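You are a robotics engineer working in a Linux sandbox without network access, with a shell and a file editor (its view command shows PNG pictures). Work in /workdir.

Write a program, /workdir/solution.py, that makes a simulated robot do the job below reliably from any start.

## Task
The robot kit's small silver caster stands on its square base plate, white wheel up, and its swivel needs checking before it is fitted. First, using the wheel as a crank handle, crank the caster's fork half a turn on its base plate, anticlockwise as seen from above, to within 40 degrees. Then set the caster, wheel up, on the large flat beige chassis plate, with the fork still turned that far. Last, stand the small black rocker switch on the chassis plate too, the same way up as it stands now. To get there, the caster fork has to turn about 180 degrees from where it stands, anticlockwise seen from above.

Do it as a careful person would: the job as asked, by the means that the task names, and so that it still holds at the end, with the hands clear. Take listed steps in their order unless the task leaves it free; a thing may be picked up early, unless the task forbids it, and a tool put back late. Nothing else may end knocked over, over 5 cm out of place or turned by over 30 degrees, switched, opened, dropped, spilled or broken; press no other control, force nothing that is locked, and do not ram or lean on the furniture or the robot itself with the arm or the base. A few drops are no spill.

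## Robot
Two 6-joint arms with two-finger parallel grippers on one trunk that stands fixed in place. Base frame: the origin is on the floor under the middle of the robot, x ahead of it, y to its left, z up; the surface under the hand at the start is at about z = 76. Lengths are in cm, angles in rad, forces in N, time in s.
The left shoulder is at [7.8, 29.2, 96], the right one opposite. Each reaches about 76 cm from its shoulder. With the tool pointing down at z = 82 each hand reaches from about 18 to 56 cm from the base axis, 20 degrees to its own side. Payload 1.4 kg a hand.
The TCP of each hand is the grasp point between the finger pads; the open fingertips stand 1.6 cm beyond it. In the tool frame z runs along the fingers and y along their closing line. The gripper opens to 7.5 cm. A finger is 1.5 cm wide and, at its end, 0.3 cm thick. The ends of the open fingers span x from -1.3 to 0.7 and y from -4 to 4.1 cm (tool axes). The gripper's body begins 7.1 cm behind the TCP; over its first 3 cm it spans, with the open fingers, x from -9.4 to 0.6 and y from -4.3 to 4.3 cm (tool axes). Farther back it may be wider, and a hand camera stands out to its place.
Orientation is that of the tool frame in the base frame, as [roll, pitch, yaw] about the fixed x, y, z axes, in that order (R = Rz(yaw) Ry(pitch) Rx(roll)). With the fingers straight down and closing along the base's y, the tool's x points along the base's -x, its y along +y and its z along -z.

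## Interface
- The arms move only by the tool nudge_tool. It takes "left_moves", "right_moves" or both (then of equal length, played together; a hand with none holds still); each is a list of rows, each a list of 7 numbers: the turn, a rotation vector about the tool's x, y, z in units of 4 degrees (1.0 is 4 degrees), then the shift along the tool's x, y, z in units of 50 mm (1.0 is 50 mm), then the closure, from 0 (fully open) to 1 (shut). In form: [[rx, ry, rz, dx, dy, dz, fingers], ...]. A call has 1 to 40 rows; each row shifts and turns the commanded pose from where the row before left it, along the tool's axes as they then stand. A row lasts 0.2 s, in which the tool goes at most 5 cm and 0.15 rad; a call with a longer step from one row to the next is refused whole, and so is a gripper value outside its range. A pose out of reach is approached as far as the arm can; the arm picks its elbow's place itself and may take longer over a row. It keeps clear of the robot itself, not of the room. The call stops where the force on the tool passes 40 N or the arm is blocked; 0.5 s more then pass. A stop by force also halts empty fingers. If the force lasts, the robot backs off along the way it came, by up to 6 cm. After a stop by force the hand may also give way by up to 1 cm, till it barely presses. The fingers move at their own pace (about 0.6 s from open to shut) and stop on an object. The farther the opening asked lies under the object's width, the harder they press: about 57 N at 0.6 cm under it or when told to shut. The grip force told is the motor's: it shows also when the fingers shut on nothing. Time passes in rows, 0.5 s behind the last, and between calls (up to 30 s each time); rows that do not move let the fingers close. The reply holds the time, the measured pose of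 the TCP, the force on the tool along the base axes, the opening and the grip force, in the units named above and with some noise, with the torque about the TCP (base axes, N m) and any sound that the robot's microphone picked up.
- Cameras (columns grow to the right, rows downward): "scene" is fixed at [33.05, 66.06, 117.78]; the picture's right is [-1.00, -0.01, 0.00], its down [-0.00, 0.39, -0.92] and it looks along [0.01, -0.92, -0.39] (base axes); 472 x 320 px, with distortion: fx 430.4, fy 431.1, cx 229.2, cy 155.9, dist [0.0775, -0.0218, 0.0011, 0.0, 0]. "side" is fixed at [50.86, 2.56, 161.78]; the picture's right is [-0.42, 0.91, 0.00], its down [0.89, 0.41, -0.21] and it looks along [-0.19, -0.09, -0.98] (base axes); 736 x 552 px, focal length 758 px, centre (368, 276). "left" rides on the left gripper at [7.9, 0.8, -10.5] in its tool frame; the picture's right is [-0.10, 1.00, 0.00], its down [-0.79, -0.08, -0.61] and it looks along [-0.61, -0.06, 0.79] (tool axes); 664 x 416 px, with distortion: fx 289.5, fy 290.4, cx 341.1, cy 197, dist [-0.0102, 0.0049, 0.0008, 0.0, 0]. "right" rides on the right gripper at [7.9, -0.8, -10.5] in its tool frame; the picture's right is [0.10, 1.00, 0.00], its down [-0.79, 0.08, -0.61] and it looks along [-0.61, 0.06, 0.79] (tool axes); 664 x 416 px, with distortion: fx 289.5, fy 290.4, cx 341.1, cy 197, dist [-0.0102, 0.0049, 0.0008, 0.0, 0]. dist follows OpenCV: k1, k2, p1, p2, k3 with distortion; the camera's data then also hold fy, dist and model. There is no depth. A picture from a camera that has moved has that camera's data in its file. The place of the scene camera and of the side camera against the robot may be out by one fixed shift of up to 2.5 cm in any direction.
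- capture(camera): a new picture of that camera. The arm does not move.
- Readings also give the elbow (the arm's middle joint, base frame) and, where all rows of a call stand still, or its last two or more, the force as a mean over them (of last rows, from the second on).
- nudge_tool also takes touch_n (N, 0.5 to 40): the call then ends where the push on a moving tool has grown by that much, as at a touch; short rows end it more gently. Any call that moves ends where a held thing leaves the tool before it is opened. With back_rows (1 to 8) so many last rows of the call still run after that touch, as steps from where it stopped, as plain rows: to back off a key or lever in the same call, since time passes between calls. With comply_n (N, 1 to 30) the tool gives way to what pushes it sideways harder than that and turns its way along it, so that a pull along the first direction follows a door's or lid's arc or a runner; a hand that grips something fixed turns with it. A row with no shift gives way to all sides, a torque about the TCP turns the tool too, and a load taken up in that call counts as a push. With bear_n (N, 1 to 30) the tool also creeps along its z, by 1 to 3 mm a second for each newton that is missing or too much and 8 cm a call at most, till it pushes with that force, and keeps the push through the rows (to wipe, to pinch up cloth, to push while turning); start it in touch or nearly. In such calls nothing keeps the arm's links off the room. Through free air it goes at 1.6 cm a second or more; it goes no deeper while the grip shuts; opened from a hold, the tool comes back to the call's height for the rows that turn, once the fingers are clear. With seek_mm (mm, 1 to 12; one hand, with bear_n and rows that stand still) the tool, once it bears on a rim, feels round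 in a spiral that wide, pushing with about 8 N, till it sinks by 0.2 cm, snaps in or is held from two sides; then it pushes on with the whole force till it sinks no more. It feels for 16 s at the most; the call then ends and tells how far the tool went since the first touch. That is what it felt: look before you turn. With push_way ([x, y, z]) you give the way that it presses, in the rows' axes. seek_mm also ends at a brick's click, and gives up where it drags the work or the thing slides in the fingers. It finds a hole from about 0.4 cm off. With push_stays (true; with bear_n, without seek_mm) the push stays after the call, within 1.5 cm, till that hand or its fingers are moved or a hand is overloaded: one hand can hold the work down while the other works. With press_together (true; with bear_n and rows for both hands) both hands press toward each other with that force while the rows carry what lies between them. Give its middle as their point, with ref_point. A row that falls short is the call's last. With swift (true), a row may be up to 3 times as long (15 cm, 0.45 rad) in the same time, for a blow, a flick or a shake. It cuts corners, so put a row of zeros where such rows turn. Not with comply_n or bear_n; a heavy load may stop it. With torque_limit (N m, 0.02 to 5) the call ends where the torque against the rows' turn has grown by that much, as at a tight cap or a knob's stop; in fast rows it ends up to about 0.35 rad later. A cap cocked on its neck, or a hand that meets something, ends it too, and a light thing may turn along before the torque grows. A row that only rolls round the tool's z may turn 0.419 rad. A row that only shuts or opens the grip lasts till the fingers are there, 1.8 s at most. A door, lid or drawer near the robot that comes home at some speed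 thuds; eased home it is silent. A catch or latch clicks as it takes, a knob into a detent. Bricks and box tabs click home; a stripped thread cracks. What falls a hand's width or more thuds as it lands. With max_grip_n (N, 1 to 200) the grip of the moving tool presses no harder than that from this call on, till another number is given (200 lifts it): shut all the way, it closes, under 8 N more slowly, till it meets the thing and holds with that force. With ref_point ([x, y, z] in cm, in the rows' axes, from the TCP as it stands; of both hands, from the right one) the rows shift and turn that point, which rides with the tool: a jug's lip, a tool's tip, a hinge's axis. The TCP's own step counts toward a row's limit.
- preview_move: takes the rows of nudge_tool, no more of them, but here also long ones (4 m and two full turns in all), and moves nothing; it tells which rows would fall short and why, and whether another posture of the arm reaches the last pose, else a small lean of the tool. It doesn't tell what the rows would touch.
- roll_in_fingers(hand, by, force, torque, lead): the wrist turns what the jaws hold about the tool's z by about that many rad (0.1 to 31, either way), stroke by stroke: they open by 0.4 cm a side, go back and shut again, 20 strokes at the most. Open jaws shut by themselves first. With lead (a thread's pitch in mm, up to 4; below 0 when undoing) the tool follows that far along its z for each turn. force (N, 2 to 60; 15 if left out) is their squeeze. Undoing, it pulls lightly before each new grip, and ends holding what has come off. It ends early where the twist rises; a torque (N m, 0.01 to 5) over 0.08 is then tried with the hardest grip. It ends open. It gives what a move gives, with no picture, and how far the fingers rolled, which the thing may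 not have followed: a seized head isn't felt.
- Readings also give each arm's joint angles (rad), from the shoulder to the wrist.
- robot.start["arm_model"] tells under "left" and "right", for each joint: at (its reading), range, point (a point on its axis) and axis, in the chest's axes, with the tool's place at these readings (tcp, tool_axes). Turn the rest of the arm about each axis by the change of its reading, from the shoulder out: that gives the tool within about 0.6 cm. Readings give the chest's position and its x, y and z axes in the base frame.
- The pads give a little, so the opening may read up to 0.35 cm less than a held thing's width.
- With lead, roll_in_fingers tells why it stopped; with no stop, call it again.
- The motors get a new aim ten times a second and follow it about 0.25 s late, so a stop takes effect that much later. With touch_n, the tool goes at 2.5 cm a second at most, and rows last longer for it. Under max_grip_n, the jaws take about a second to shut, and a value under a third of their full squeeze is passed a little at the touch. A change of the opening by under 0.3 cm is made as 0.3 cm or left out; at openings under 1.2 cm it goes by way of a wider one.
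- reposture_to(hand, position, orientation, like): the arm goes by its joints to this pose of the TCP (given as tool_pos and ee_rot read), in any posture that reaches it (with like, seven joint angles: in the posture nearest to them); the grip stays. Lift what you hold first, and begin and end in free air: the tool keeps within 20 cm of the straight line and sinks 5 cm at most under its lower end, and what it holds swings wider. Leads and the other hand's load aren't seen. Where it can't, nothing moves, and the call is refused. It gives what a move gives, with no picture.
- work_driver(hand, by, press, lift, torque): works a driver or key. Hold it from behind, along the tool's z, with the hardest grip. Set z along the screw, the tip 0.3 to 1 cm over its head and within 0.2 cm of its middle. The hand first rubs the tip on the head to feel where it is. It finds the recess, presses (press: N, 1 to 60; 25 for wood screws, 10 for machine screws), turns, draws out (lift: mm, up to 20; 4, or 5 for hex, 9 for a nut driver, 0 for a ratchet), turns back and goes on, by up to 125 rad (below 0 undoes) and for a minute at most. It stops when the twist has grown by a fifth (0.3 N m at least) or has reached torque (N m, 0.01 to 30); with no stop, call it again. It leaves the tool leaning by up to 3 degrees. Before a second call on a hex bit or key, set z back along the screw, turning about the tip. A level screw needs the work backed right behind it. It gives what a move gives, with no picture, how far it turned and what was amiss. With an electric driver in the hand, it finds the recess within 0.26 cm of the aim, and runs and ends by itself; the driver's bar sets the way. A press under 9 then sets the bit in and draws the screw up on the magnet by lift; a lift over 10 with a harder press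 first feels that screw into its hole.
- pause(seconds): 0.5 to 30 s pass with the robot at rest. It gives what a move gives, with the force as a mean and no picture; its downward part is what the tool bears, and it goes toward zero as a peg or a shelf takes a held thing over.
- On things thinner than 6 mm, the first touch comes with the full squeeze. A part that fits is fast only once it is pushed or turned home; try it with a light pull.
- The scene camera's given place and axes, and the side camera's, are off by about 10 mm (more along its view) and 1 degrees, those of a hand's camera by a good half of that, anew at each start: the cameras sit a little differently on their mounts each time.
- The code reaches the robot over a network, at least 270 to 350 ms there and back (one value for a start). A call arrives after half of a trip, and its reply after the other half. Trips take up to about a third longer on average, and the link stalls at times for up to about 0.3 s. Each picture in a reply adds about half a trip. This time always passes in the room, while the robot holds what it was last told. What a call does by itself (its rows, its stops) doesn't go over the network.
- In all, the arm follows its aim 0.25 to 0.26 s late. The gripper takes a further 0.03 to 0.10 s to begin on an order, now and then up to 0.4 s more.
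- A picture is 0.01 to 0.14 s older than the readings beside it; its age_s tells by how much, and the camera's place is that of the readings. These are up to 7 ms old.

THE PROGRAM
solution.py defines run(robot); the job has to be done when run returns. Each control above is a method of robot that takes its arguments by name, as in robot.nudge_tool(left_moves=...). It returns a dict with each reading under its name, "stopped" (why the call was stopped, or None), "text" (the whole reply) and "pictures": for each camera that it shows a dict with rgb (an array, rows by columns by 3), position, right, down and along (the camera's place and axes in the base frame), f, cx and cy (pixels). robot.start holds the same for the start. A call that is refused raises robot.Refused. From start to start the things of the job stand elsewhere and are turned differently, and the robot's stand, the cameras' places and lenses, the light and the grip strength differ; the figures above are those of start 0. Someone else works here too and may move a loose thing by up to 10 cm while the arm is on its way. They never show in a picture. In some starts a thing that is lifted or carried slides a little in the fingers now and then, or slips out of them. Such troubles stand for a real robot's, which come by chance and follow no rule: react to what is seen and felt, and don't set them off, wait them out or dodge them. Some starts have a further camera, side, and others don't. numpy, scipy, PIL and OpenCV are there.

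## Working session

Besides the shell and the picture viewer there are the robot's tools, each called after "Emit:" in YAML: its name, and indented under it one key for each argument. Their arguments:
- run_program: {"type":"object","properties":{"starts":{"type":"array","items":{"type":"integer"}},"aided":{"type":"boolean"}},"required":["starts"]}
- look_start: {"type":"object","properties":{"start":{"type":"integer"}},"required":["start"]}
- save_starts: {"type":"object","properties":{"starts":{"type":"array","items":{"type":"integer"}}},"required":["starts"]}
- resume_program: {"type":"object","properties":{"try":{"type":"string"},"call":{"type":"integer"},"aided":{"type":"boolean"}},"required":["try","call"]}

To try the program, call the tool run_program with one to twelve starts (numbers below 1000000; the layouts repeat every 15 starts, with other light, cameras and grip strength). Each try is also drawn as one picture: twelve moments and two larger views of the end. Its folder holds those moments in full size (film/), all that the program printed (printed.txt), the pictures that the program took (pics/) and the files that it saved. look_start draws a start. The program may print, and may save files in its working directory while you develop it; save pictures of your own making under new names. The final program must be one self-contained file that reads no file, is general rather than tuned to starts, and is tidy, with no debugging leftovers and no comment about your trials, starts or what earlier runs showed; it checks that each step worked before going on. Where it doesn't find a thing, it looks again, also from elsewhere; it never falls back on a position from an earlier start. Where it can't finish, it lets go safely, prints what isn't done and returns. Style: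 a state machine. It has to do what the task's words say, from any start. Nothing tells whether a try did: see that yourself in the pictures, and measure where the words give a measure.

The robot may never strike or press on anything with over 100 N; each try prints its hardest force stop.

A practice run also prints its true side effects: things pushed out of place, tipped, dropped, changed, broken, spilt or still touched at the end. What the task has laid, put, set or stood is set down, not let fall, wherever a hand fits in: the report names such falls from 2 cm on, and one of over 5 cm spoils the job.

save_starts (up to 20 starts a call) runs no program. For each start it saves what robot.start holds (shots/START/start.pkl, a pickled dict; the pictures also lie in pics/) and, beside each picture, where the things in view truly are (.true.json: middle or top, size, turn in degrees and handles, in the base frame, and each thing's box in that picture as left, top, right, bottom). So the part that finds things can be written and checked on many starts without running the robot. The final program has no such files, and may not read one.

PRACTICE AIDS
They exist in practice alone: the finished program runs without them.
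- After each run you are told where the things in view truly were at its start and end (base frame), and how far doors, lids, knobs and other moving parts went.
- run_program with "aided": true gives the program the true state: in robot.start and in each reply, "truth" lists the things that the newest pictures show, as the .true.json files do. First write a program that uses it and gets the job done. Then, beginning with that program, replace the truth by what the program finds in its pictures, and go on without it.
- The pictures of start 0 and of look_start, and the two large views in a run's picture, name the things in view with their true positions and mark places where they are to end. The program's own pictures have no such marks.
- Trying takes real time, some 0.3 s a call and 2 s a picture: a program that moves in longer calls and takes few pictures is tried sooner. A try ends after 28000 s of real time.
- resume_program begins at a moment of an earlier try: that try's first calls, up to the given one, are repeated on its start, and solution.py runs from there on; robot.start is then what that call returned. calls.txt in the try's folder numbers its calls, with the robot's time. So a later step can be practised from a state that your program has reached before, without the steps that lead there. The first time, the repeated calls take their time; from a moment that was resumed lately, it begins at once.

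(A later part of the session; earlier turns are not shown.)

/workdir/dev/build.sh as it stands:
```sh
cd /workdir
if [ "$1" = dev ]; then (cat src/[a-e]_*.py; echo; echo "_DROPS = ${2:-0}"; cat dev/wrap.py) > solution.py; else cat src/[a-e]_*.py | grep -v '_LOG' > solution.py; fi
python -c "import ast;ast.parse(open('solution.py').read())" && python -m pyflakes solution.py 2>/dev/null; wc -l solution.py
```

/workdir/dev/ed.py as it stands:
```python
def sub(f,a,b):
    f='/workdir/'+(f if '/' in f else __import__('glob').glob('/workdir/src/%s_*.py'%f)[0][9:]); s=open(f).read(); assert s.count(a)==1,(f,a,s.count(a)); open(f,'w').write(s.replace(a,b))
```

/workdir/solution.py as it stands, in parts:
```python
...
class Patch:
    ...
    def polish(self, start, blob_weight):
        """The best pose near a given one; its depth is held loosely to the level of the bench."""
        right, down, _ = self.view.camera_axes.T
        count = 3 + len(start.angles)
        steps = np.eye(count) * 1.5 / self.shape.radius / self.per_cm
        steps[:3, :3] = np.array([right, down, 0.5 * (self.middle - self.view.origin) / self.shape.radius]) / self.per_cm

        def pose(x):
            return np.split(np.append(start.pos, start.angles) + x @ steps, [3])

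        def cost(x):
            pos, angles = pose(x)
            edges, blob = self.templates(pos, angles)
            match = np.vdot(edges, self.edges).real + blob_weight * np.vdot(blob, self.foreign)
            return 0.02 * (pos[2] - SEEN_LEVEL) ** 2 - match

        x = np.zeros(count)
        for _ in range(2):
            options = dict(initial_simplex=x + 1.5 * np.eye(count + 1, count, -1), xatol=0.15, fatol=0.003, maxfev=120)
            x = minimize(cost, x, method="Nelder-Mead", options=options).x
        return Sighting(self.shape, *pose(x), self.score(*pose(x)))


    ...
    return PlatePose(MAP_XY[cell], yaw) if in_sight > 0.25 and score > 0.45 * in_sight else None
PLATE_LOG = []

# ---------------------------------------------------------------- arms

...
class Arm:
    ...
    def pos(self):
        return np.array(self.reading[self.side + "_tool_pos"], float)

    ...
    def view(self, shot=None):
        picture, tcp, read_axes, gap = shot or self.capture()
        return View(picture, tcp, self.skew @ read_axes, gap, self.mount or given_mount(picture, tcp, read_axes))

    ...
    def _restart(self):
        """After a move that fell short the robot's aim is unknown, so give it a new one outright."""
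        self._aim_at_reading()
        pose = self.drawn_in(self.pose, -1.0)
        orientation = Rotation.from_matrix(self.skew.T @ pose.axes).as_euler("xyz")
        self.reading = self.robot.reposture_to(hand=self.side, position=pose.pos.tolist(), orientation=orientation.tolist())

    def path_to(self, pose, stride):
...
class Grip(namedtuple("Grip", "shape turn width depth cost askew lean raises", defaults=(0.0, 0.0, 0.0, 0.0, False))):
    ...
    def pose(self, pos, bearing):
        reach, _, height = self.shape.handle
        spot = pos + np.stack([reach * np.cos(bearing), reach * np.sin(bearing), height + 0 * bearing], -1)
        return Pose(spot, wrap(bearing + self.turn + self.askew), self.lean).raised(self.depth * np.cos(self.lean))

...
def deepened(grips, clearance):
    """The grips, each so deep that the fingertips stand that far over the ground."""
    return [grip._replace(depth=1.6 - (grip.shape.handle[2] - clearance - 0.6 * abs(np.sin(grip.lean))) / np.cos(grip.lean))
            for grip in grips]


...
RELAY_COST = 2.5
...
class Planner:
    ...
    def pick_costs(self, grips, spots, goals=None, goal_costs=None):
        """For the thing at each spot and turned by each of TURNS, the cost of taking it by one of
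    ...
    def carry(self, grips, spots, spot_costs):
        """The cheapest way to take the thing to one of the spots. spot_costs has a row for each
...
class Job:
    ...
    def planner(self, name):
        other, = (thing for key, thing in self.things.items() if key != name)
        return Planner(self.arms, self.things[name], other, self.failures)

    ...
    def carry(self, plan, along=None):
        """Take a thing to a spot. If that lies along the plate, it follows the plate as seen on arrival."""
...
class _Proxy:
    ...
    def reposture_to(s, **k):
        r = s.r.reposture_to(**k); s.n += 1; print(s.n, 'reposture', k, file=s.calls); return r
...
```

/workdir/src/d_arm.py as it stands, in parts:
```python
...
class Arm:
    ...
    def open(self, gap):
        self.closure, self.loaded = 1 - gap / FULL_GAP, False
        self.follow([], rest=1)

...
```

```bash
cd /workdir; sed -n 301,600p src/e_job.py
```

```text
            if other is not arm:
                other.park()

    # -- looking

    def survey(self):
        """Picture the bench with both hands, from other places each time, and find everything."""
        offset = np.array(self.SURVEY_OFFSETS[self.surveys % len(self.SURVEY_OFFSETS)])
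        self.surveys += 1
        views = []
        for arm in self.arms:
            self.use(arm)
            arm.open(4.5 if arm.mount is None else 0.5)
            shots = []
            for point in self.SURVEY_POINTS:
                arm.travel(Pose((np.append(point, 93.0) + offset) * (1, arm.sign, 1), 0.0, 0.2))
                shots.append(arm.capture())
            if arm.mount is None:
                arm.calibrate(shots)
            views += map(arm.view, shots)
        self.plate = find_plate(views)
        if self.plate is None:
            raise Setback("the chassis plate is not in sight", lost=True)
        allowed = np.min([np.linalg.norm(MAP_XY - arm.base[:2], axis=-1) for arm in self.arms], axis=0) < 69
        for name, shapes in SHAPES.items():
            sighting = find_thing(views, shapes if name in self.handled else shapes[:1], allowed, tries=14)
            if sighting is None or sighting.score < SURE:
                raise Setback(f"the {name} is not in sight", lost=True)
            self.things[name] = sighting
            allowed &= np.linalg.norm(MAP_XY - sighting.pos[:2], axis=-1) > sighting.shape.radius
        self.swivel = self.swivel or Swivel(self.things["caster"])
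        self.unsure = sorted(self.handled | {"caster"})
        self.map_room(views)

    def map_room(self, views):
        """Map how far each place is from the bench's edge and from all but the two loose parts."""
        colours, seen = top_view(views, BENCH_Z)
        bare = (cv2.GaussianBlur(colours[..., WOOD], (0, 0), 0.5 / MAP_STEP) > 0.55) & (seen > 0.2)
        for shape, pos, *_ in self.things.values():
            smear = shape.height / 2
            bare |= np.linalg.norm(MAP_XY - pos[:2] - (smear, 0), axis=-1) < shape.radius + smear + 0.5
        self.room = MAP_STEP * cv2.distanceTransform(np.pad(bare, 1).astype(np.uint8), cv2.DIST_L2, 5)[1:-1, 1:-1]

    def look(self, views, shapes):
        """Find a thing again from nearby; gives how far it is from where it was."""
        name = shapes[0].name
        before = self.things[name]
        sighting = fit_thing(views, shapes, before.pos)
        if sighting.score < SURE:
            around = np.linalg.norm(MAP_XY - before.pos[:2], axis=-1) < 13
            found = find_thing(views[:1], shapes, around, tries=4)
            if found and found.score > sighting.score + 0.2 * ramp(np.linalg.norm(found.pos - before.pos), 2, 10):
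                sighting = found
        if sighting.score < (FAINT if np.linalg.norm(sighting.pos - before.pos) < 2 else SURE - 0.1):
            raise Setback(f"the {name} is not where it was", lost=True)
        self.things[name] = sighting._replace(
            pos=sighting.pos if sighting.shape is CASTER else self.levelled(sighting.pos, views[0].origin),
            angles=before.angles + wrap(sighting.angles - before.angles, sighting.shape.periods))
        return np.linalg.norm(self.things[name].pos - before.pos)

    def levelled(self, pos, origin):
        """A small thing's size tells its distance poorly; seen from above, the level it stands on tells it better."""
        level, ray = SEEN_LEVEL + (PLATE_Z - BENCH_Z) * (self.plate_margin(pos) > 0), pos - origin
        trust = 0.8 * ramp(-ray[2] / np.linalg.norm(ray), 0.25, 0.65)
        return on_level(origin, ray, pos[2] + trust * (level - pos[2]))

    def inspect(self):
        """Look at a thing, from one side after another, until it is plain how it stands."""
        name, views, yaws = self.unsure[0], [], []
        for _ in range(5):
            arm, pos = self.arm, self.things[name].pos
            ahead = arm.axes.T @ (pos - arm.pos)
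            if views or self.checked or np.linalg.norm(ahead - (0, 0, 7.5)) > 3.5 or arm.pose.lean > 0.5:
                arm, pose = self.planner(name).viewpoint(yaws)
                self.use(arm)
                arm.travel(pose)
            if arm.gap < 3:
                arm.open(4.5)
            views, yaws = [arm.view()] + views[:name == "switch"], yaws + [arm.pose.yaw]
            self.look(views, SHAPES[name])
            if self.is_plain(self.things[name], views):
                break
        else:
            raise Setback(f"it is not plain how the {name} stands", lost=True)
        self.unsure.remove(name)
        if self.plate_margin(self.things[name].pos) > -2:
            self.plate = find_plate(views[:1], self.plate) or self.plate

    def is_plain(self, sighting, views):
        """Whether a sighting settles the fork's turn, or whether the switch stands or how it lies."""
        if sighting.shape is not CASTER:
            return sighting.score > SURE and sighting.margin > (0.05 if len(views) > 1 else 0.15)
        ray = views[0].origin - sighting.pos
        return sighting.score > SURE - 0.1 and ray[2] > 0.53 * np.linalg.norm(ray) and self.swivel.update(sighting)

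    def check(self):
        """Have both things on the plate looked at once more."""
        self.unsure, self.checked = ["switch", "caster"], True

    # -- handling

    def grasp(self, arm, grip):
        """Come down on a thing, looking and correcting on the way, and close the fingers on it."""
        name = grip.shape.name

        def target():
            pose = grip.pose(self.things[name].pos, self.things[name].angles[0])
            if not np.isfinite(self.planner(name).strain(arm, pose, slack=0.7)):
                raise Setback(f"the {name} needs another grip")
            return pose

        self.use(arm)
        self.checked, self.unsure = False, [name]
        self.failures[arm, grip.shape, grip.turn] += 1
        arm.open(grip.width + 2.2)
        if np.linalg.norm(arm.pos - target().raised(HOVER).pos) > 3 or abs(arm.pose.yaw - target().yaw) > 0.4:
            arm.travel(target().raised(HOVER))
        for rise, tolerance, leeway in ((HOVER, 0.7, 1.5), (POISE, 0.25, 0.5)):
            for _ in range(3):
                arm.steer(target().raised(rise), tolerance, stride=2.0)
                shift = self.look([arm.view()], [grip.shape])
                if shift > (3.5 if rise == HOVER else 1.8) or abs(arm.pose.yaw - target().yaw) > 0.6:
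                    raise Setback(f"the {name} has been moved")
                if shift < leeway and abs(arm.pose.yaw - target().yaw) < 0.2:
                    break
        if grip.shape in TOPPLED_WIDTHS:
            arm.steer(target().lifted(1.0), 0.17, stride=1.0)
            arm.lower(target().pos[2])
        else:
            arm.steer(target(), 0.17, stride=1.0)
        self.hold = Hold(arm, grip, None)
        self.handled.add(name)
        arm.grip(grip.width)

    def let_go(self):
        arm, grip, _ = self.hold
        self.things[grip.shape.name] = grip.final.thing_in(arm.pose._replace(pos=arm.pos))
        if grip.shape is CASTER:
            self.swivel.expected_bearing = self.things["caster"].angles[0]
        arm.open(min(arm.gap + 2.6, FULL_GAP))
        self.hold = None
        arm.steer(arm.pose.raised(POISE), 0.8, stride=1.2)
        arm.steer(arm.pose.raised(HOVER - POISE), 1.0, stride=3.0)

    def crank(self):
        """One stroke of the crank. Bearing on the wheel keeps the base from turning along."""
        _, arm, grip, angle = self.planner("caster").stroke(self.swivel.remaining)
        print(f"  the fork has turned {np.degrees(self.swivel.turned):.0f} degrees")
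        self.grasp(arm, grip)
        unpressed_z = arm.aim_pos[2]
        arm.press()
        self.swivel.expected += 0.7 * angle
        pivot = self.things["caster"].pos
        arm.follow([arm.pose.turned(share * angle, pivot) for share in np.linspace(0, 1, 15)[1:]], rest=2)
        arm.stay(lead=(0, 0, unpressed_z - arm.pos[2]))
        # One finger stands between the fork's cheeks; opened wide down there, it would drag them round.
        arm.open(grip.width + 0.6)
        arm.steer(arm.pose.raised(1.0), 0.4, stride=1.2)
        self.let_go()
        self.failures.clear()

    def bench_spots(self, name):
        """Bare places on the bench with room for a thing and the hand, and their costs."""
        radius = self.things[name].shape.radius
        xy, room = MAP_XY[::8, ::8].reshape(-1, 2), self.room[::8, ::8].ravel()
        apart = np.linalg.norm(xy - self.planner(name).other.pos[:2], axis=-1)
        reach = np.min([np.linalg.norm(xy - arm.base[:2], axis=-1) for arm in self.arms], axis=0)
        fit = (room > radius + 1.8) & (apart > APART + 1.5) & (reach < 56) & (np.abs(xy[:, 1]) < 28)
        costs = ramp(room, radius + 3.3, radius + 1.8) + 0.03 * np.linalg.norm(xy - self.plate.xy, axis=-1)
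        return np.insert(xy[fit], 2, SEEN_LEVEL, axis=1), costs[fit, None]

    def make_room(self):
        """Set the caster where the hand has the reach and the room to crank it all the way round."""
        planner, (spots, costs) = self.planner("caster"), self.bench_spots("caster")
        costs = costs + planner.pick_costs(TREAD_GRIPS, spots).max(axis=1, keepdims=True)
        self.carry(planner.carry(CARRY_GRIPS[CASTER], spots, costs))

    def raise_switch(self):
        """Stand the toppled switch up on the bench, or first lay it so that a hand can do that."""
        planner, (spots, costs) = self.planner("switch"), self.bench_spots("switch")
        shape = planner.thing.shape
        onward = planner.pick_costs(RAISING_GRIPS[shape], spots)
        plans = (planner.carry(RAISING_GRIPS[shape], spots, costs),
                 planner.carry(CARRY_GRIPS[shape], spots, RELAY_COST + costs + onward))
        self.carry(min(plans, key=lambda plan: plan.cost))

    def carry_to_plate(self, name):
        """Carry a thing to the plate, or to a place from where the other hand can take it there."""
        planner, (spots, costs) = self.planner(name), self.bench_spots(name)
        grips = CARRY_GRIPS[planner.thing.shape]
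        alongs, goal_costs = map(np.array, zip(*PLATE_SPOTS[planner.thing.shape].items()))
        goals = np.array([self.plate_spot(along) for along in alongs])
        goal_costs[np.linalg.norm(goals - planner.other.pos, axis=-1) < APART - 0.5] = np.inf
        direct = planner.carry(grips, goals, goal_costs[:, None])
        if direct.cost > RELAY_COST:
            relay = planner.carry(grips, spots, RELAY_COST + costs + planner.pick_costs(grips, spots, goals, goal_costs))
            if relay.cost <= direct.cost:
                self.carry(relay)
                return
        self.carry(direct, alongs[direct.index])

    def carry(self, plan, along=None):
        """Take a thing to a spot. If that lies along the plate, it follows the plate as seen on arrival."""
        cost, arm, grip, spot, turn, _ = plan
        if not np.isfinite(cost):
            raise Setback("no hand can take the thing further", lost=True)
        self.grasp(arm, grip)
        self.hold, arm.loaded = self.hold._replace(home=arm.pose), True
        yaw = arm.pose.yaw + turn
        arm.steer(arm.pose.lifted(CLEARANCE), 0.6, stride=1.0)
        for _ in range(3):
            drop = grip.final.pose(spot, yaw - grip.final.turn)._replace(yaw=yaw)
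            if not np.isfinite(arm.strain(drop, slack=0.9)):
                raise Setback(f"the place for the {grip.shape.name} is out of reach", lost=True)
            self.convey(drop)
            if along is None:
                break
            plate = find_plate([arm.view()], self.plate)
            if plate is None or (self.on_plate("caster") and np.linalg.norm(plate.xy - self.plate.xy) > 3):
                raise Setback("the plate is not where it was", lost=True)
            self.plate, before = plate, spot
            spot = self.plate_spot(along)
            if np.linalg.norm(spot - before) < 0.5:
                break
        arm.lower(drop.pos[2])
        self.let_go()
        self.failures.clear()

    def convey(self, pose):
        """Bring what is held to just over a pose. It stays low, so that it can't fall far."""
        arm, grip, _ = self.hold
        for stop in self.planner(grip.shape.name).way_round(arm, pose.lifted(CLEARANCE)):
            arm.steer(stop, 1.5, stride=3.0)
        arm.steer(pose.lifted(CLEARANCE), 0.35, stride=2.0)

    # -- troubles and the end

    def get_clear(self):
        """Put back whatever is held, or failing that set it down where it is; then let go and rise."""
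        for attempt in range(5):
            try:
                if self.hold is not None:
                    arm, _, home = self.hold
                    arm.follow([], rest=4)
                    if arm.loaded and home is not None and attempt < 4:
                        if attempt < 2:
                            arm.steer(arm.pose.lifted(home.pos[2] + CLEARANCE - arm.pose.pos[2]), 0.6, stride=1.0)
                            self.convey(home)
                        arm.lower(home.pos[2])
                    self.let_go()
                for arm in self.arms:
                    if arm.pos[2] < BENCH_Z + 6:
                        arm.stay()
                        arm.follow([arm.pose.raised(BENCH_Z + 8 - arm.pos[2])], speed=1.0)
                return
            except Setback as setback:
                print(f"  while getting clear: {setback}")

    def finish(self, state):
        for arm in self.arms:
            try:
                arm.park()
            except Setback as setback:
                print(f"  while parking: {setback}")
        if state is State.DONE:
            print(f"Done: the fork is turned by {np.degrees(self.swivel.turned):.0f} degrees; both parts stand on the plate.")
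            return
        placed = {name for name, thing in self.things.items()
                  if self.plate and self.on_plate(name) and thing.shape is SHAPES[name][0] and name not in self.unsure}
        steps = {"cranking the fork half a turn": self.swivel and self.fork_turned(),
                 "setting the caster on the plate": "caster" in placed,
                 "standing the switch on the plate": "switch" in placed}
        print("Not done:", ", ".join(step for step, done in steps.items() if not done) or "the last check")


def run(robot):
    Job(robot).run()
```

```bash
cd /workdir; cat dev/lg.sh; cat dev/mv.sh; cat dev/wrap.py | head -120; cat runs/031_start151/printed.txt | head -60
```

```text
# lg.sh RUN FROM TO : compact log
awk -v a=$2 -v b=$3 '{n=substr($1,2)+0} n>=a && n<=b' /workdir/runs/$1/log.txt | grep -v "plain True\|INSPECT\|the fork has" | sed -E "s/${4:-r}\[[^]]*\] y-?[0-9]+ t[0-9]+//; s/\| true +//; s/ +/ /g" | cut -c1-140
awk -v a=$2 -v b=$3 '$1>=a && $1<=b' /workdir/runs/$1/moves.txt | sed -E "s/ ${4:-r}\[[^]]*\] y-?[0-9]+ t[0-9]+//; s/lead \[[^]]*\]//; s/ +/ /g; s/\[ /[/g; s/^([0-9]+) [0-9]+/\1/" | cut -c1-170


# ---- dev wrapper
import pickle, sys, time, builtins, traceback
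np.set_printoptions(precision=2, suppress=True, linewidth=200)
_real_run = run
class _Proxy:
    def __init__(s, robot): s.r = robot; s.start = robot.start; s.Refused = robot.Refused; s.T = {}; s.n = 0; s.note(robot.start); s.calls = open('moves.txt', 'w')
    def note(s, r):
        for t in r.get('truth', []): s.T[t['name']] = t
    def capture(s, camera):
        r = s.r.capture(camera=camera); s.note(r); s.n += 1; return r
    def reposture_to(s, **k):
        r = s.r.reposture_to(**k); s.n += 1; print(s.n, 'reposture', k, file=s.calls); return r
    def nudge_tool(s, **k):
        r = s.r.nudge_tool(**k); s.note(r); s.n += 1; side = 'left' if 'left_moves' in k else 'right'; a = [a for a in _JOB[0].arms if a.side == side][0]
        f = sys._getframe(3); who = f.f_code.co_name + '<' + f.f_back.f_code.co_name
        e = np.degrees(Rotation.from_matrix(Rotation.from_euler('xyz', r[side + '_ee_rot']).as_matrix() @ a.aim_axes.T).as_rotvec())
        print(s.n, '%.0f' % r['time'], side[0], who, 'pos', np.array(r[side + '_tool_pos']), 'err', np.array(r[side + '_tool_pos']) - a.pose.pos, 'lead', a.lead, 'rot', e.round(1), 'F', np.array(r.get(side + '_mean force', r[side + '_wrist_force'])), 'gap', r[side + '_finger_gap'], s.brief(), r['stopped'] or '', r.get('sound', '') or '', file=s.calls, flush=True)
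        return r
    def brief(s):
        o = ''
        for n in ('caster', 'rocker switch'):
            if n in s.T: t = s.T[n]; o += ' %s%s y%.0f t%.0f' % (n[0], t['centre'], t['yaw'], t.get('tilt', 0))
        if 'caster fork' in s.T: o += ' f%.0f' % s.T['caster fork']['now']
        return o
_JOB = []; _LOG = []
def run(robot):
    px = _Proxy(robot); out = open('log.txt', 'w'); real_print = builtins.print; shown = []
    def log(*a): real_print('[%d]' % px.n, *a, file=out, flush=True)
    def pr(*a, **k):
        if 'file' in k: return real_print(*a, **k)
        log(*a); t = ' '.join(map(str, a)).strip(); shown.append(t[:75] + ';' if 'setback' in t or 'while' in t else t if 'one:' in t else t.replace('the fork has turned ', '').replace(' degrees', ''))
    globals()['print'] = pr
    look0, grasp0, survey0, fp0, cap0, lower0, plain0 = Job.look, Job.grasp, Job.survey, find_plate, Arm.capture, Arm.lower, Job.is_plain
    NAMES = {CASTER: 'caster', SWITCH: 'switch', SWITCH_ON_END: 'switchE', SWITCH_ON_SIDE: 'switchS', SWITCH_UPSIDE_DOWN: 'switchU'}
    def cap(self):
        s = cap0(self); _LOG.append(dict(n=px.n, cam=self.side, shot=s, who=sys._getframe(2).f_code.co_name, truth={k: px.T[k] for k in ('caster', 'caster fork', 'caster wheel', 'chassis plate', 'rocker switch', 'rocker') if k in px.T})); return s
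    def show(j, name):
        t = j.things.get(name)
        return '' if t is None else '%s %s %s sc %.2f mg %.2f' % (NAMES[t.shape], t.pos, np.degrees(t.angles).round(0), t.score, t.margin)
    def look(self, views, shapes, **k):
        try: return look0(self, views, shapes, **k)
        finally: log('   look', len(_LOG) - 1, self.arm.side[0], 'z%.1f' % self.arm.pos[2], show(self, shapes[0].name), '| true', px.brief())
    def plain(self, s, views):
        r = plain0(self, s, views); log('   plain', r, 'swivel %.0f' % np.degrees(self.swivel.turned))
        if not r: shown.append('?')
        return r
    def grasp(self, arm, grip):
        log('   grasp', arm.side, NAMES[grip.shape], 'turn %.0f askew %.0f lean %.0f width' % tuple(np.degrees([grip.turn, grip.askew, grip.lean])), grip.width); shown.append('(%s%.0f%s)' % (arm.side[0], np.degrees(grip.lean), NAMES[grip.shape][6:]))
        grasp0(self, arm, grip); log('   gripped', arm.pos, arm.gap, '| true', px.brief())
    def survey(self):
        try: survey0(self)
        finally: log('   survey', show(self, 'caster'), show(self, 'switch'), self.plate and (self.plate.xy, round(np.degrees(self.plate.yaw))), [[round(float(s.score), 2) for s in x] for x in FIND_LOG[-2:]], 'skew', *[np.degrees(Rotation.from_matrix(a.skew).as_rotvec()).round(1) for a in self.arms])
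    def fp(views, expected=None):
        p = fp0(views, expected); t = px.T.get('chassis plate'); log('   plate', len(_LOG) - 1, p and (p.xy, round(np.degrees(p.yaw))), np.array(PLATE_LOG[-1]), '| true', t and (t['centre'][:2], t['yaw'])); return p
    drops = [_DROPS]
    def lower(self, z):
        j = _JOB[0]
        if drops[0] and self.loaded and j.hold.grip.shape is SWITCH:
            drops[0] -= 1; shown.append('DROP'); self.open(3.0); raise Setback('dropped on purpose')
        lower0(self, z); log('   lowered', self.pos, 'expected %.2f' % z, '| true', px.brief())
    Arm.capture, Job.look, Job.grasp, Job.survey, Arm.lower, Job.is_plain = cap, look, grasp, survey, lower, plain; globals()['find_plate'] = fp
    t0 = time.process_time()
    try:
        job = Job(px); _JOB.append(job); job.run()
    finally:
        real_print(' '.join(shown).replace('INSPECT ', '').replace('CARRY_', '').replace('setback', 'SB')[:900 if "_COUNT" not in globals() else 60], 'cpu %.0f' % (time.process_time() - t0))
        pickle.dump(dict(log=_LOG, cal={a.side: (a.skew, a.mount) for a in _JOB[0].arms}), open('log.pkl', 'wb'))
SURVEY CRANK 0 (l0) CRANK 61 (l5) CRANK 117 (l5) CASTER (l10) CASTER (r25) ? CRANK 103 (r15) CRANK 148 (r15) SWITCH (r20) DROP SB: dropped on purpose; CHECK Done: the fork is turned by 186 degrees; both parts stand on the plate. cpu 35
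```

```bash
cd /workdir; sh dev/lg.sh 031_start151 90 260 r | head -60
```

```text
[104] look 17 l z84.0 caster [50.35 20.82 76. ] [146. 73.] sc 1.13 mg 0.12 c[50.7, 21.1, 76.1] y-106 t0 f179
[104] CARRY_CASTER
[104] grasp left caster turn 180 askew 0 lean 10 width 1.9
[108] look 18 l z83.7 caster [50.48 20.95 75.65] [153. 75.] sc 1.07 mg 0.14 c[50.7, 21.1, 76.1] y-106 t0 f179
[111] look 19 l z80.9 caster [50.44 21.18 75.92] [146. 75.] sc 1.09 mg 0.24 c[50.7, 21.1, 76.1] y-106 t0 f179
[116] gripped [49.05 22.08 78.49] 1.88 c[50.7, 20.9, 76.2] y-107 t1 f181
[141] lowered [45.08 10.62 78.52] expected 78.99 c[46.7, 11.8, 76.2] y-32 t2 f180
[147] look 20 l z83.2 caster [46.54 11.95 75.58] [-136. -212.] sc 1.11 mg 1.11 c[46.7, 11.8, 76.1] y-33 t0 f181
[147] CARRY_CASTER
[147] grasp right caster turn 180 askew 0 lean 25 width 1.9
[152] look 21 r z83.2 caster [46.5 12.05 76.58] [-137. -212.] sc 1.10 mg 0.20 c[46.7, 11.8, 76.1] y-33 t0 f181
[154] look 22 r z81.8 caster [46.51 12.15 76.52] [-137. -213.] sc 1.15 mg 0.21 c[46.7, 11.8, 76.1] y-33 t0 f181
[159] gripped [45.41 11.19 79.29] 1.84 c[46.6, 11.8, 76.1] y-32 t0 f182
[186] plate 23 (array([ 56.75, -19.75]), 283) [0.6 0.82] ([56.5, -19.6], -78.0)
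[189] plate 24 (array([ 56.5, -20. ]), 281) [0.6 0.81] ([56.5, -19.6], -78.0)
[198] lowered [ 55.62 -18.97 79.76] expected 79.23 c[56.7, -17.8, 76.4] y50 t0 f100
[204] look 25 r z84.5 caster [ 56.82 -17.94 76.36] [-135. -129.] sc 1.00 mg 0.25 c[56.7, -17.8, 76.4] y50 t0 f100
[204] plain False swivel 182
[206] look 26 r z85.0 caster [ 56.82 -17.92 76.11] [-133. -130.] sc 0.99 mg 0.12 c[56.7, -17.8, 76.4] y50 t0 f100
[206] plate 26 (array([ 56.5 , -19.75]), 281) [0.74 0.93] ([56.5, -19.6], -78.0)
[206] CRANK
[206] grasp right caster turn 90 askew 0 lean 15 width 2.4
[210] look 27 r z83.9 caster [ 56.7 -17.94 76.29] [-136. -129.] sc 0.94 mg 0.07 c[56.7, -17.8, 76.4] y50 t0 f100
[214] look 28 r z81.8 caster [ 56.56 -17.79 76.39] [-133. -128.] sc 0.94 mg 0.04 c[56.7, -17.8, 76.4] y50 t0 f100
[220] gripped [ 55.28 -18.76 79.26] 2.42 c[56.7, -17.9, 76.5] y50 t1 f105
[236] look 29 r z84.3 caster [ 56.57 -17.47 76.11] [ -87. -129.] sc 1.01 mg 0.09 c[56.4, -17.7, 76.4] y51 t0 f146
[236] plate 29 (array([ 56.5, -19.5]), 283) [0.73 0.92] ([56.4, -19.6], -78.0)
[236] CRANK
[236] grasp right caster turn 90 askew 0 lean 15 width 2.4
[239] look 30 r z84.3 caster [ 56.56 -17.46 76.05] [ -86. -129.] sc 1.04 mg 0.10 c[56.4, -17.7, 76.4] y51 t0 f146
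[243] look 31 r z81.7 caster [ 56.6 -17.54 76.06] [ -85. -128.] sc 1.04 mg 0.06 c[56.4, -17.7, 76.4] y51 t0 f146
[250] gripped [ 56.52 -18.99 79.17] 2.42 c[56.4, -17.5, 76.4] y51 t0 f151
```

```bash
cd /workdir; cat runs/031_start164/printed.txt; sh dev/lg.sh 031_start164 10 120 r | head -40; cat runs/031_start160/printed.txt
```

```text
SURVEY CRANK 0 (l5) CRANK 56 (l0) SB: the left fingers closed to 2.00 cm instead of 2.4 cm; ? CRANK -9 (l5) CRANK 52 (l5) CRANK 103 (l5) CRANK 134 (l5) CASTER (l35) SWITCH (r30) DROP SB: dropped on purpose; ? ? RAISE_SWITCH (r-37S) SB: the switch needs another grip; ? RAISE_SWITCH (r20S) RAISE_SWITCH (r-37S) SWITCH (r20) DROP SB: dropped on purpose; CHECK ? Done: the fork is turned by 174 degrees; both parts stand on the plate. cpu 62
[20] plate 7 (array([ 53. , -14.5]), 335) [0.73 1. ] ([53.7, -14.2], -24.0)
[20] survey caster [50.68 17.89 76.82] [259. 8.] sc 1.06 mg 0.10 switch [51.81 3.85 76.19] [6.] sc 1.29 mg 0.68 (array([ 53. , -14.5]), 335)
[23] look 8 l z85.7 caster [50.67 17.94 76.37] [259. 8.] sc 1.15 mg 0.14 c[50.5, 17.9, 76.1] y-171 t0 f-0
[23] CRANK
[23] grasp left caster turn 90 askew 0 lean 5 width 2.4
[27] look 9 l z84.2 caster [50.71 17.67 76.18] [259. 6.] sc 1.13 mg 0.17 c[50.5, 17.9, 76.1] y-171 t0 f-0
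[30] look 10 l z81.8 caster [50.59 17.63 76.16] [260. 6.] sc 1.13 mg 0.13 c[50.5, 17.9, 76.1] y-171 t0 f-0
[36] gripped [50.4 16.02 79.18] 2.42 c[50.4, 17.8, 76.1] y-171 t0 f-2
[50] look 11 l z85.0 caster [50.64 17.6 76.17] [-44. 9.] sc 1.16 mg 0.14 c[50.4, 17.7, 76.1] y-171 t0 f56
[50] CRANK
[50] grasp left caster turn 90 askew 0 lean 0 width 2.4
[54] look 12 l z84.1 caster [50.7 17.83 76.11] [-43. 9.] sc 1.17 mg 0.13 c[50.4, 17.7, 76.1] y-171 t0 f56
[57] look 13 l z81.6 caster [50.62 17.76 76. ] [-43. 9.] sc 1.15 mg 0.13 c[50.4, 17.7, 76.1] y-171 t0 f56
[65] setback: the left fingers closed to 2.00 cm instead of 2.4 cm
[72] look 14 l z83.8 caster [50.69 17.45 75.97] [-114. 4.] sc 1.20 mg 0.19 c[50.5, 17.4, 76.1] y-176 t0 f-10
[72] plain False swivel 56
[74] look 15 l z85.8 caster [50.63 17.39 76.41] [-115. 3.] sc 1.14 mg 0.14 c[50.5, 17.4, 76.1] y-176 t0 f-10
[74] CRANK
[74] grasp left caster turn 90 askew 0 lean 5 width 2.4
[78] look 16 l z84.1 caster [50.67 17.15 76.15] [-114. 3.] sc 1.15 mg 0.15 c[50.5, 17.4, 76.1] y-176 t0 f-10
[81] look 17 l z81.6 caster [50.55 17.1 76.14] [-114. 2.] sc 1.16 mg 0.14 c[50.5, 17.4, 76.1] y-176 t0 f-10
[86] gripped [49.85 15.73 79.32] 2.4 c[50.5, 17.4, 76.1] y-175 t0 f-11
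[102] look 18 l z85.0 caster [50.73 17.24 76.15] [-54. 4.] sc 1.15 mg 0.12 c[50.5, 17.4, 76.1] y-175 t0 f51
[102] CRANK
[102] grasp left caster turn 90 askew 0 lean 5 width 2.4
[105] look 19 l z83.9 caster [50.69 17.19 76.25] [-55. 5.] sc 1.16 mg 0.12 c[50.5, 17.4, 76.1] y-175 t0 f51
[110] look 20 l z81.8 caster [50.61 17.11 76.18] [-54. 3.] sc 1.15 mg 0.14 c[50.5, 17.4, 76.1] y-175 t0 f51
[116] gripped [51.36 15.78 79.06] 2.42 c[50.6, 17.2, 76.1] y-176 t0 f49
SURVEY CRANK 0 (l0) SB: the caster is not where it was; SURVEY CRANK -24 (l10) CRANK 26 (l15) MAKE_ROOM (l20) CRANK 51 (l0) CRANK 117 (l0) CASTER (l25) SB: the left arm has lost what it held; CASTER (l25) SB: the place for the caster is out of reach; SURVEY CASTER (l25) SWITCH (r10) DROP SB: dropped on purpose; CHECK Done: the fork is turned by 193 degrees; both parts stand on the plate. cpu 50
```

```bash
cd /workdir; sh dev/mv.sh 031_start151 158 200 r; echo; sh dev/mv.sh 031_start164 56 70 r
```

```text
158 r grip<grasp pos [45.45 11.16 79.29] err [0.28 0.27 0.05] rot [0.2 -0.2 0.1] F [-1.78 -2.12 1.11] gap 1.84 c[46.6, 11.8, 76.1] y-32 t0 f182 
159 r grip<grasp pos [45.41 11.19 79.29] err [0.24 0.3 0.05] rot [0.2 -0.2 0.1] F [0.28 0.13 1.45] gap 1.84 c[46.6, 11.8, 76.1] y-32 t0 f182 
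160 r steer<carry pos [45.4 11.11 79.33] err [0.23 0.22 -0.58] rot [0.4 -0.4 0.1] F [5.6 5.7 0.3] gap 1.84 c[46.6, 11.8, 76.1] y-32 t0 f183 
161 r steer<carry pos [44.9 10.65 79.43] err [-0.27 -0.24 -1.15] rot [-0.6 0.6 0. ] F [5. 7. -2.4] gap 1.84 c[46.1, 11.3, 76.2] y-32 t1 f183 
162 r steer<carry pos [44.9 10.54 80.55] err [-0.27 -0.35 -0.69] rot [-1.1 1. 0. ] F [-0.6 -0.5 -1.4] gap 1.84 c[46.0, 11.2, 77.3] y-32 t2 f183 
163 r steer<carry pos [45.17 10.89 81.66] err [0. -0. 0.42] rot [-0.6 0.5 0. ] F [-2.3 -3.1 -1.4] gap 1.84 c[46.3, 11.6, 78.4] y-32 t1 f183 
164 r steer<convey pos [44.1 9.68 81. ] err [-0.14 0.09 -0.24] rot [-1. 0.9 0. ] F [5.5 5.7 -1.8] gap 1.84 c[45.2, 10.4, 77.7] y-32 t2 f183 
165 r steer<convey pos [43.15 8.38 81.19] err [-0.17 0.1 -0.05] rot [-1. 0.9 -0.2] F [8.2 10.2 -2. ] gap 1.84 c[44.1, 9.2, 77.9] y-32 t2 f183 
166 r steer<convey pos [42.02 6.97 81.27] err [-0.1 0.09 0.03] rot [-1.1 0.9 -0.2] F [7.2 7.5 -1.2] gap 1.84 c[42.9, 7.8, 78.1] y-32 t2 f183 
167 r steer<convey pos [40.94 5.45 81.3 ] err [0.03 -0.04 0.06] rot [-1.1 0.9 -0.1] F [3.6 3.4 -2. ] gap 1.84 c[41.9, 6.3, 78.2] y-32 t2 f183 
168 r steer<convey pos [40.55 3.34 81.38] err [0.11 0.04 0.14] rot [-1. 0.9 -0.2] F [3.8 4.5 -0.5] gap 1.84 c[41.0, 3.7, 77.4] y-34 t20 f185 
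169 r steer<convey pos [40.7 1.25 81.3 ] err [-0.02 -0.1 0.06] rot [-1. 0.9 -0.2] F [4.9 5.4 -1.5] gap 1.84 c[41.2, 1.6, 77.3] y-34 t21 f185 
170 r steer<convey pos [41.67 -0.34 81.26] err [0.06 0.07 0.02] rot [-0.9 0.8 -0.2] F [2.9 3.7 -1.5] gap 1.84 c[42.2, 0.0, 77.4] y-34 t20 f185 
171 r steer<convey pos [43.02 -2.02 81.26] err [-0.24 -0.09 0.02] rot [-0.8 0.9 -0.1] F [-2. -0.4 -1.2] gap 1.84 c[43.5, -1.6, 77.4] y-34 t20 f185 
172 r steer<convey pos [45.24 -2.15 82.05] err [0.16 0.23 0.81] rot [-0.1 -0.1 -0.1] F [-4.8 -2.8 -0.2] gap 1.84 c[45.8, -1.7, 78.2] y-34 t19 f185 
173 r steer<convey pos [47.04 -2.73 81.61] err [0.13 0.1 0.37] rot [-0.1 -0.3 -0.2] F [-2.1 -1.1 -0.7] gap 1.84 c[47.6, -2.2, 77.8] y-34 t19 f185 
174 r steer<convey pos [48.38 -3.44 81.41] err [0.02 -0.05 0.18] rot [-0.1 -0.3 -0.2] F [-5.8 -2.1 0.3] gap 1.84 c[48.8, -3.0, 77.5] y-34 t22 f184 
175 r steer<convey pos [49.76 -3.87 81.36] err [-0.05 0.09 0.13] rot [-0. -0.2 -0.1] F [-5.2 -2.5 -0.3] gap 1.84 c[50.2, -3.4, 77.4] y-34 t22 f184 
176 r steer<convey pos [50.55 -5.83 81.07] err [0.16 -0.02 -0.16] rot [-0.2 -0. -0.1] F [2.3 1.4 0.3] gap 1.84 c[51.0, -5.4, 77.2] y-34 t23 f184 
177 r steer<convey pos [50.99 -7.42 80.71] err [0.02 0.25 -0.52] rot [0. 0.3 0.2] F [3.3 2.1 -0.8] gap 1.84 c[51.4, -6.8, 76.9] y-24 t20 f174 
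178 r steer<convey pos [51.68 -9.65 80.73] err [0.13 -0.12 -0.5 ] rot [-0.3 0.3 -0.1] F [3.9 2. -1.2] gap 1.84 c[52.1, -9.1, 76.9] y9 t20 f141 
179 r steer<convey pos [52.06 -11.42 80.86] err [-0.08 -0.04 -0.37] rot [-0.4 0.7 -0.1] F [2.8 2.2 -2.7] gap 1.84 c[52.5, -10.8, 77.0] y24 t21 f126 
180 r steer<convey pos [52.48 -13.44 80.99] err [-0.24 -0.2 -0.24] rot [-0.8 1.1 -0.3] F [1.9 0.4 -0.9] gap 1.84 c[52.9, -12.9, 77.0] y29 t19 f121 
181 r steer<convey pos [53. -15.21 81.21] err [-0.3 -0.11 -0.02] rot [-0.8 1.3 -0.2] F [-1.4 1. -1.4] gap 1.84 c[53.4, -14.6, 77.3] y29 t19 f121 
182 r steer<convey pos [54.06 -16.86 82.04] err [0.18 0.09 0.81] rot [-0.5 0.4 -0.3] F [-3.7 -1.1 -1. ] gap 1.84 c[54.5, -16.2, 78.2] y29 t18 f121 
183 r steer<convey pos [54.56 -18.69 81.91] err [0.1 0.12 0.68] rot [-0.5 0.1 -0.2] F [-6.3 -0.9 1.6] gap 1.84 c[55.1, -18.0, 78.1] y29 t18 f121 
184 r steer<convey pos [54.67 -18.75 81.76] err [0.21 0.06 0.53] rot [-0.4 -0. -0.2] F [0.9 0.2 1. ] gap 1.84 c[55.2, -18.1, 77.9] y29 t18 f121 
185 r steer<convey pos [54.66 -18.81 81.55] err [0.2 -0. 0.32] rot [-0.4 -0.2 -0.2] F [0.4 1.3 0.9] gap 1.84 c[55.2, -18.1, 77.7] y29 t18 f121 
187 r steer<convey pos [54.63 -19.09 80.88] err [-0.33 -0.03 -0.35] rot [-0.5 0.4 -0.3] F [-6.9 -0.1 -0.3] gap 1.84 c[55.1, -18.4, 77.1] y29 t18 f121 
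188 r steer<convey pos [54.95 -19.02 81.02] err [-0.01 0.04 -0.21] rot [-0.5 0.1 -0.2] F [-5.3 0.1 -0.3] gap 1.84 c[55.5, -18.3, 77.2] y29 t18 f121 
190 r lower<lower pos [55.1 -19. 80.84] err [0.14 0.06 0.21] rot [-0.3 -0.1 -0.2] F [-0.15 0.7 1.1 ] gap 1.84 c[55.7, -18.3, 77.0] y30 t18 f120 
191 r lower<lower pos [55.27 -19. 80.75] err [0.31 0.06 0.47] rot [-0.3 -0.5 -0.3] F [-2.47 0. 2.14] gap 1.84 c[55.8, -18.3, 77.0] y33 t17 f117 
192 r lower<lower pos [55.48 -18.95 80.69] err [0.52 0.11 0.76] rot [-0.2 -0.9 -0.2] F [0.05 0.54 2.19] gap 1.84 c[56.1, -18.3, 76.9] y41 t17 f110 
193 r lower<lower pos [55.64 -18.91 80.61] err [0.68 0.15 1.03] rot [-0.2 -1.3 -0.2] F [-0.84 0.04 3.3 ] gap 1.84 c[56.3, -18.2, 76.9] y46 t16 f105 
194 r lower<lower pos [55.61 -18.93 80.15] err [0.65 0.13 0.92] rot [-0.2 -1.3 -0.2] F [0.53 0.37 2.77] gap 1.84 c[56.5, -18.0, 76.6] y47 t7 f103 
195 r lower<lower pos [55.58 -18.96 79.79] err [0.62 0.1 0.91] rot [-0.1 -1.1 -0.3] F [-0.05 0.16 3.54] gap 1.84 c[56.7, -17.9, 76.4] y50 t0 f100 
196 r lower<lower pos [55.59 -18.97 79.76] err [0.63 0.09 1.23] rot [-0.1 -1.1 -0.3] F [-1.11 0.21 5.46] gap 1.84 c[56.7, -17.8, 76.4] y51 t0 f100 
197 r lower<lower pos [55.62 -18.97 79.74] err [0.66 0.09 1.56] rot [-0.1 -1.2 -0.3] F [-1.15 -0.01 6.8 ] gap 1.84 c[56.7, -17.8, 76.4] y50 t0 f100 
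198 r stay<lower pos [55.62 -18.97 79.76] err [0. 0. 0.02] rot [-0.1 -1.2 -0.3] F [-1.7 -0.6 5.8] gap 1.84 c[56.7, -17.8, 76.4] y50 t0 f100 
199 r open<let_go pos [55.61 -18.89 79.84] err [-0.01 0.08 0.1 ] rot [0. -1.3 -0.3] F [0.43 -0.04 0.45] gap 4.42 c[56.7, -17.8, 76.4] y50 t0 f100 
200 r steer<let_go pos [54.91 -19.21 79.18] err [-0.44 0.02 -1.36] rot [-0. -0.1 0.1] F [2. 0.8 1.1] gap 4.42 c[56.7, -17.8, 76.4] y50 t0 f100 

56 l steer<grasp pos [51.73 16.77 81.6 ] err [-0.06 -0.03 -0.01] rot [0.2 -0.1 -0.6] F [2.4 -1.5 0.7] gap 4.7 c[50.4, 17.7, 76.1] y-171 t0 f56 
58 l steer<grasp pos [51.96 16.86 81.27] err [0.2 0.08 0.5 ] rot [0.2 -0.6 -0.4] F [1.2 -0.7 2.1] gap 4.7 c[50.4, 17.7, 76.1] y-171 t0 f56 
59 l steer<grasp pos [51.78 16.82 80.05] err [0.04 0.06 0.11] rot [0.2 -0.6 -0.3] F [-1.6 0.8 1.1] gap 4.7 c[50.4, 17.7, 76.1] y-171 t0 f56 
60 l steer<grasp pos [51.87 16.84 79.06] err [0.16 0.11 -0.04] rot [0.2 -0.6 -0.3] F [0.1 -1. 1.1] gap 4.7 c[50.4, 17.7, 76.1] y-171 t0 f56 
61 l steer<grasp pos [51.54 16.76 78.76] err [-0.17 0.03 -0.34] rot [0.2 -0. -0.2] F [2.2 -0.5 1.2] gap 4.7 c[50.4, 17.7, 76.1] y-171 t0 f56 
62 l steer<grasp pos [51.52 16.75 78.76] err [-0.19 0.02 -0.34] rot [0.2 -0. -0.2] F [-0.9 0.4 0.5] gap 4.7 c[50.4, 17.7, 76.1] y-171 t0 f56 
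63 l steer<grasp pos [51.59 16.72 78.98] err [-0.12 -0.01 -0.12] rot [0.3 -0.1 -0.2] F [2. 0.3 -0.6] gap 4.7 c[50.4, 17.7, 76.1] y-171 t0 f56 
64 l grip<grasp pos [51.55 16.67 78.88] err [-0.16 -0.06 -0.22] rot [0.1 -0. -0.1] F [-1.42 0.35 0.23] gap 2.0 c[50.7, 17.3, 76.1] y-177 t0 f-5 
65 l grip<grasp pos [51.55 16.67 78.88] err [-0.16 -0.06 -0.22] rot [0.1 -0. -0.1] F [0.04 -0.19 0.21] gap 2.0 c[50.7, 17.3, 76.1] y-177 t0 f-5 
66 l get_clear<run pos [51.55 16.67 78.88] err [-0.16 -0.06 -0.22] rot [0.1 -0. -0.1] F [-0.04 0.21 0.26] gap 2.0 c[50.7, 17.3, 76.1] y-177 t0 f-5 
67 l open<let_go pos [51.57 16.65 78.9 ] err [-0.14 -0.08 -0.2 ] rot [0. -0.1 -0.1] F [0.23 0.17 0.16] gap 4.6 c[50.5, 17.4, 76.1] y-176 t0 f-10 
68 l steer<let_go pos [51.51 16.81 79.43] err [-0.2 0.08 -0.47] rot [0.1 0.4 0. ] F [8. -1.4 -1.9] gap 4.6 c[50.5, 17.4, 76.1] y-176 t0 f-10 
69 l steer<let_go pos [51.5 16.69 80.37] err [-0.21 -0.04 -0.33] rot [0.2 0.8 -0. ] F [-2.7 0.1 -2.7] gap 4.6 c[50.5, 17.4, 76.1] y-176 t0 f-10 
70 l steer<let_go pos [51.68 16.8 81.4 ] err [-0.03 0.07 -0.1 ] rot [0.2 0.8 0. ] F [-5.5 -0.8 -2.1] gap 4.6 c[50.5, 17.4, 76.1] y-176 t0 f-10 
```

```bash
cd /workdir; cat > dev/s12.py <<'E'
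import re,glob,sys
tot=0
for d in sorted(glob.glob('runs/0[12]*_start*')+glob.glob('runs/03*_start*')):
    try: L=open(d+'/moves.txt').read().splitlines()
    except: continue
    seg=None
    for l in L:
        m=re.search(r'gap ([\d.]+)\s+c\[([^\]]*)\] y(-?\d+) t(\d+).* f(-?\d+)',l)
        if not m: continue
        gap=float(m[1]); c=[float(x) for x in m[2].split(',')]; t=int(m[4]); f=int(m[5]); who=l.split()[3]
        if seg is None and 'steer<carry' in who and 1.6<gap<2.1: seg=dict(n=l.split()[0],f0=f,tm=0,zmin=99,lost=False,zs=[],tn=None)
        if seg is not None:
            if t>8 and seg['tn'] is None: seg['tn']=l.split()[0]
            seg['tm']=max(seg['tm'],t)
            if gap<1.6 and not seg['lost']: seg['lost']=True; seg['zl']=seg['zs'][-1] if seg['zs'] else 0
            seg['zs'].append(c[2])
            if 'let_go' in who and 'steer' in who:
                tot+=1
                if seg['tm']>8 or seg['lost'] or abs(f-seg['f0'])>15: print(d[5:],seg['n'],'tilt',seg['tm'],'at',seg['tn'],'lost from %.1f'%seg['zl'] if seg['lost'] else '','df',f-seg['f0'],'endtilt',t)
                seg=None
print(tot)
E
python dev/s12.py
```

```text
013_start55 70 tilt 3 at None lost from 78.3 df 1 endtilt 0
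013_start55 262 tilt 1 at None lost from 76.1 df 28 endtilt 0
013_start55 408 tilt 2 at None lost from 76.5 df -6 endtilt 0
013_start57 67 tilt 2 at None lost from 76.1 df 64 endtilt 0
014_start61 152 tilt 1 at None lost from 77.7 df 17 endtilt 0
015_start65 35 tilt 3 at None lost from 78.1 df 13 endtilt 0
016_start74 272 tilt 2 at None  df -20 endtilt 0
017_start79 116 tilt 2 at None lost from 76.3 df -10 endtilt 0
018_start99 42 tilt 26 at 48 lost from 77.2 df 0 endtilt 0
020_start113 120 tilt 2 at None lost from 78.5 df -225 endtilt 0
020_start114 185 tilt 3 at None  df 18 endtilt 0
021_start122 38 tilt 3 at None lost from 76.1 df 16 endtilt 0
021_start122 221 tilt 1 at None lost from 78.7 df 15 endtilt 0
021_start123 67 tilt 2 at None lost from 76.9 df -20 endtilt 0
021_start126 150 tilt 6 at None lost from 78.4 df 11 endtilt 6
021_start127 212 tilt 1 at None lost from 78.5 df 11 endtilt 0
021_start132 41 tilt 4 at None lost from 78.0 df -13 endtilt 0
023_start111 1125 tilt 0 at None lost from 76.1 df 0 endtilt 0
029_start139 131 tilt 2 at None lost from 78.3 df -26 endtilt 0
030_start147 203 tilt 2 at None  df -16 endtilt 0
030_start177 37 tilt 3 at None  df 17 endtilt 0
030_start192 49 tilt 19 at 52  df -35 endtilt 0
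031_start151 160 tilt 23 at 168  df -83 endtilt 0
031_start160 212 tilt 2 at None lost from 76.7 df -4 endtilt 0
031_start160 235 tilt 10 at 262  df 18 endtilt 0
031_start160 326 tilt 9 at 351  df -2 endtilt 0
203
```

```bash
cd /workdir; sh dev/build.sh; grep -n "_LOG\|_DROPS\|truth\|open(" solution.py; awk 'length>120{print FILENAME":"NR": "length}' solution.py; grep -n -B3 -A4 "^PLATE_OUTLINE\|^# -----" solution.py | grep -c "" ; python - <<'E'
import re
s=open('/workdir/solution.py').read()
import ast
t=ast.parse(s)
names=set()
for n in ast.walk(t):
    if isinstance(n,(ast.FunctionDef,ast.ClassDef)): names.add(n.name)
    if isinstance(n,ast.Name) and isinstance(n.ctx,ast.Store) and n.id.isupper(): names.add(n.id)
for n in sorted(names):
    if len(re.findall(r'\b'+n+r'\b',s))<2: print('unused',n)
L=s.split('\n')
for i,l in enumerate(L):
    if re.match(r'(def|class) ',l) and (L[i-1]!='' or L[i-2]!=''): print('blank',i+1,l)
    if l.startswith('# ---') : print(i+1,repr(L[i-2][:30]),repr(L[i-1]),l[-20:],repr(L[i+1]))
E
```

```text
1308 solution.py
679:    def open(self, gap):
1044:            arm.open(4.5 if arm.mount is None else 0.5)
1109:                arm.open(4.5)
1146:        arm.open(grip.width + 2.2)
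1171:        arm.open(min(arm.gap + 2.6, FULL_GAP))
1188:        arm.open(grip.width + 0.6)
solution.py:351: 121
solution.py:647: 124
solution.py:768: 124
solution.py:1227: 121
solution.py:1297: 126
53
51 '' '' ----------- pictures ''
206 '' '' ----- finding things ''
482 '    return PlatePose(MAP_XY[ce' '' --------------- arms ''
733 '' '' ----------- planning ''
blank 735 class Grip(namedtuple("Grip", "shape turn width depth cost askew lean raises", defaults=(0.0, 0.0, 0.0, 0.0, False))):
905 '' '' ------------ the job ''
blank 907 class Swivel:
```

```bash
cd /workdir; python - <<'E'
exec(open('dev/ed.py').read())
sub('c','''        steps[:3, :3] = np.array([right, down, 0.5 * (self.middle - self.view.origin) / self.shape.radius]) / self.per_cm
''','''        away = 0.5 * (self.middle - self.view.origin) / self.shape.radius
        steps[:3, :3] = np.array([right, down, away]) / self.per_cm
''')
sub('c','''PLATE_LOG = []
''','''PLATE_LOG = []

''')
sub('d','''        orientation = Rotation.from_matrix(self.skew.T @ pose.axes).as_euler("xyz")
        self.reading = self.robot.reposture_to(hand=self.side, position=pose.pos.tolist(), orientation=orientation.tolist())
''','''        orientation = Rotation.from_matrix(self.skew.T @ pose.axes).as_euler("xyz").tolist()
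        self.reading = self.robot.reposture_to(hand=self.side, position=pose.pos.tolist(), orientation=orientation)
''')
sub('e','''    return [grip._replace(depth=1.6 - (grip.shape.handle[2] - clearance - 0.6 * abs(np.sin(grip.lean))) / np.cos(grip.lean))
            for grip in grips]
''','''    def depth(grip):
        return 1.6 - (grip.shape.handle[2] - clearance - 0.6 * abs(np.sin(grip.lean))) / np.cos(grip.lean)

    return [grip._replace(depth=depth(grip)) for grip in grips]
''')
sub('e','''            relay = planner.carry(grips, spots, RELAY_COST + costs + planner.pick_costs(grips, spots, goals, goal_costs))
''','''            onward = planner.pick_costs(grips, spots, goals, goal_costs)
            relay = planner.carry(grips, spots, RELAY_COST + costs + onward)
''')
sub('e','''            print(f"Done: the fork is turned by {np.degrees(self.swivel.turned):.0f} degrees; both parts stand on the plate.")
''','''            turned = np.degrees(self.swivel.turned)
            print(f"Done: the fork is turned by {turned:.0f} degrees; both parts stand on the plate.")
''')
sub('e','''planning

class Grip''','''planning


class Grip''') if False else None
E
sh dev/build.sh; awk 'length>120{print FILENAME":"NR": "length}' solution.py; sed -n 476,488p solution.py; cp -r src src_v6; cp solution.py solution_final_v6.py
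```

```text
1314 solution.py

    _, yaw, _ = max(best_at(yaw) for yaw in np.radians(np.arange(0, 360, 5)))
    score, yaw, cell = max(best_at(yaw + turn) for turn in np.radians(np.arange(-4, 5)))
    area = np.abs(plate_template(yaw))
    in_sight = cv2.filter2D(seen, -1, area / area.sum(), borderType=cv2.BORDER_CONSTANT)[cell]
    return PlatePose(MAP_XY[cell], yaw) if in_sight > 0.25 and score > 0.45 * in_sight else None


# ---------------------------------------------------------------- arms

CAMERA_CORNER = np.array([9.7, 0, -9.1])   # in the tool frame
```

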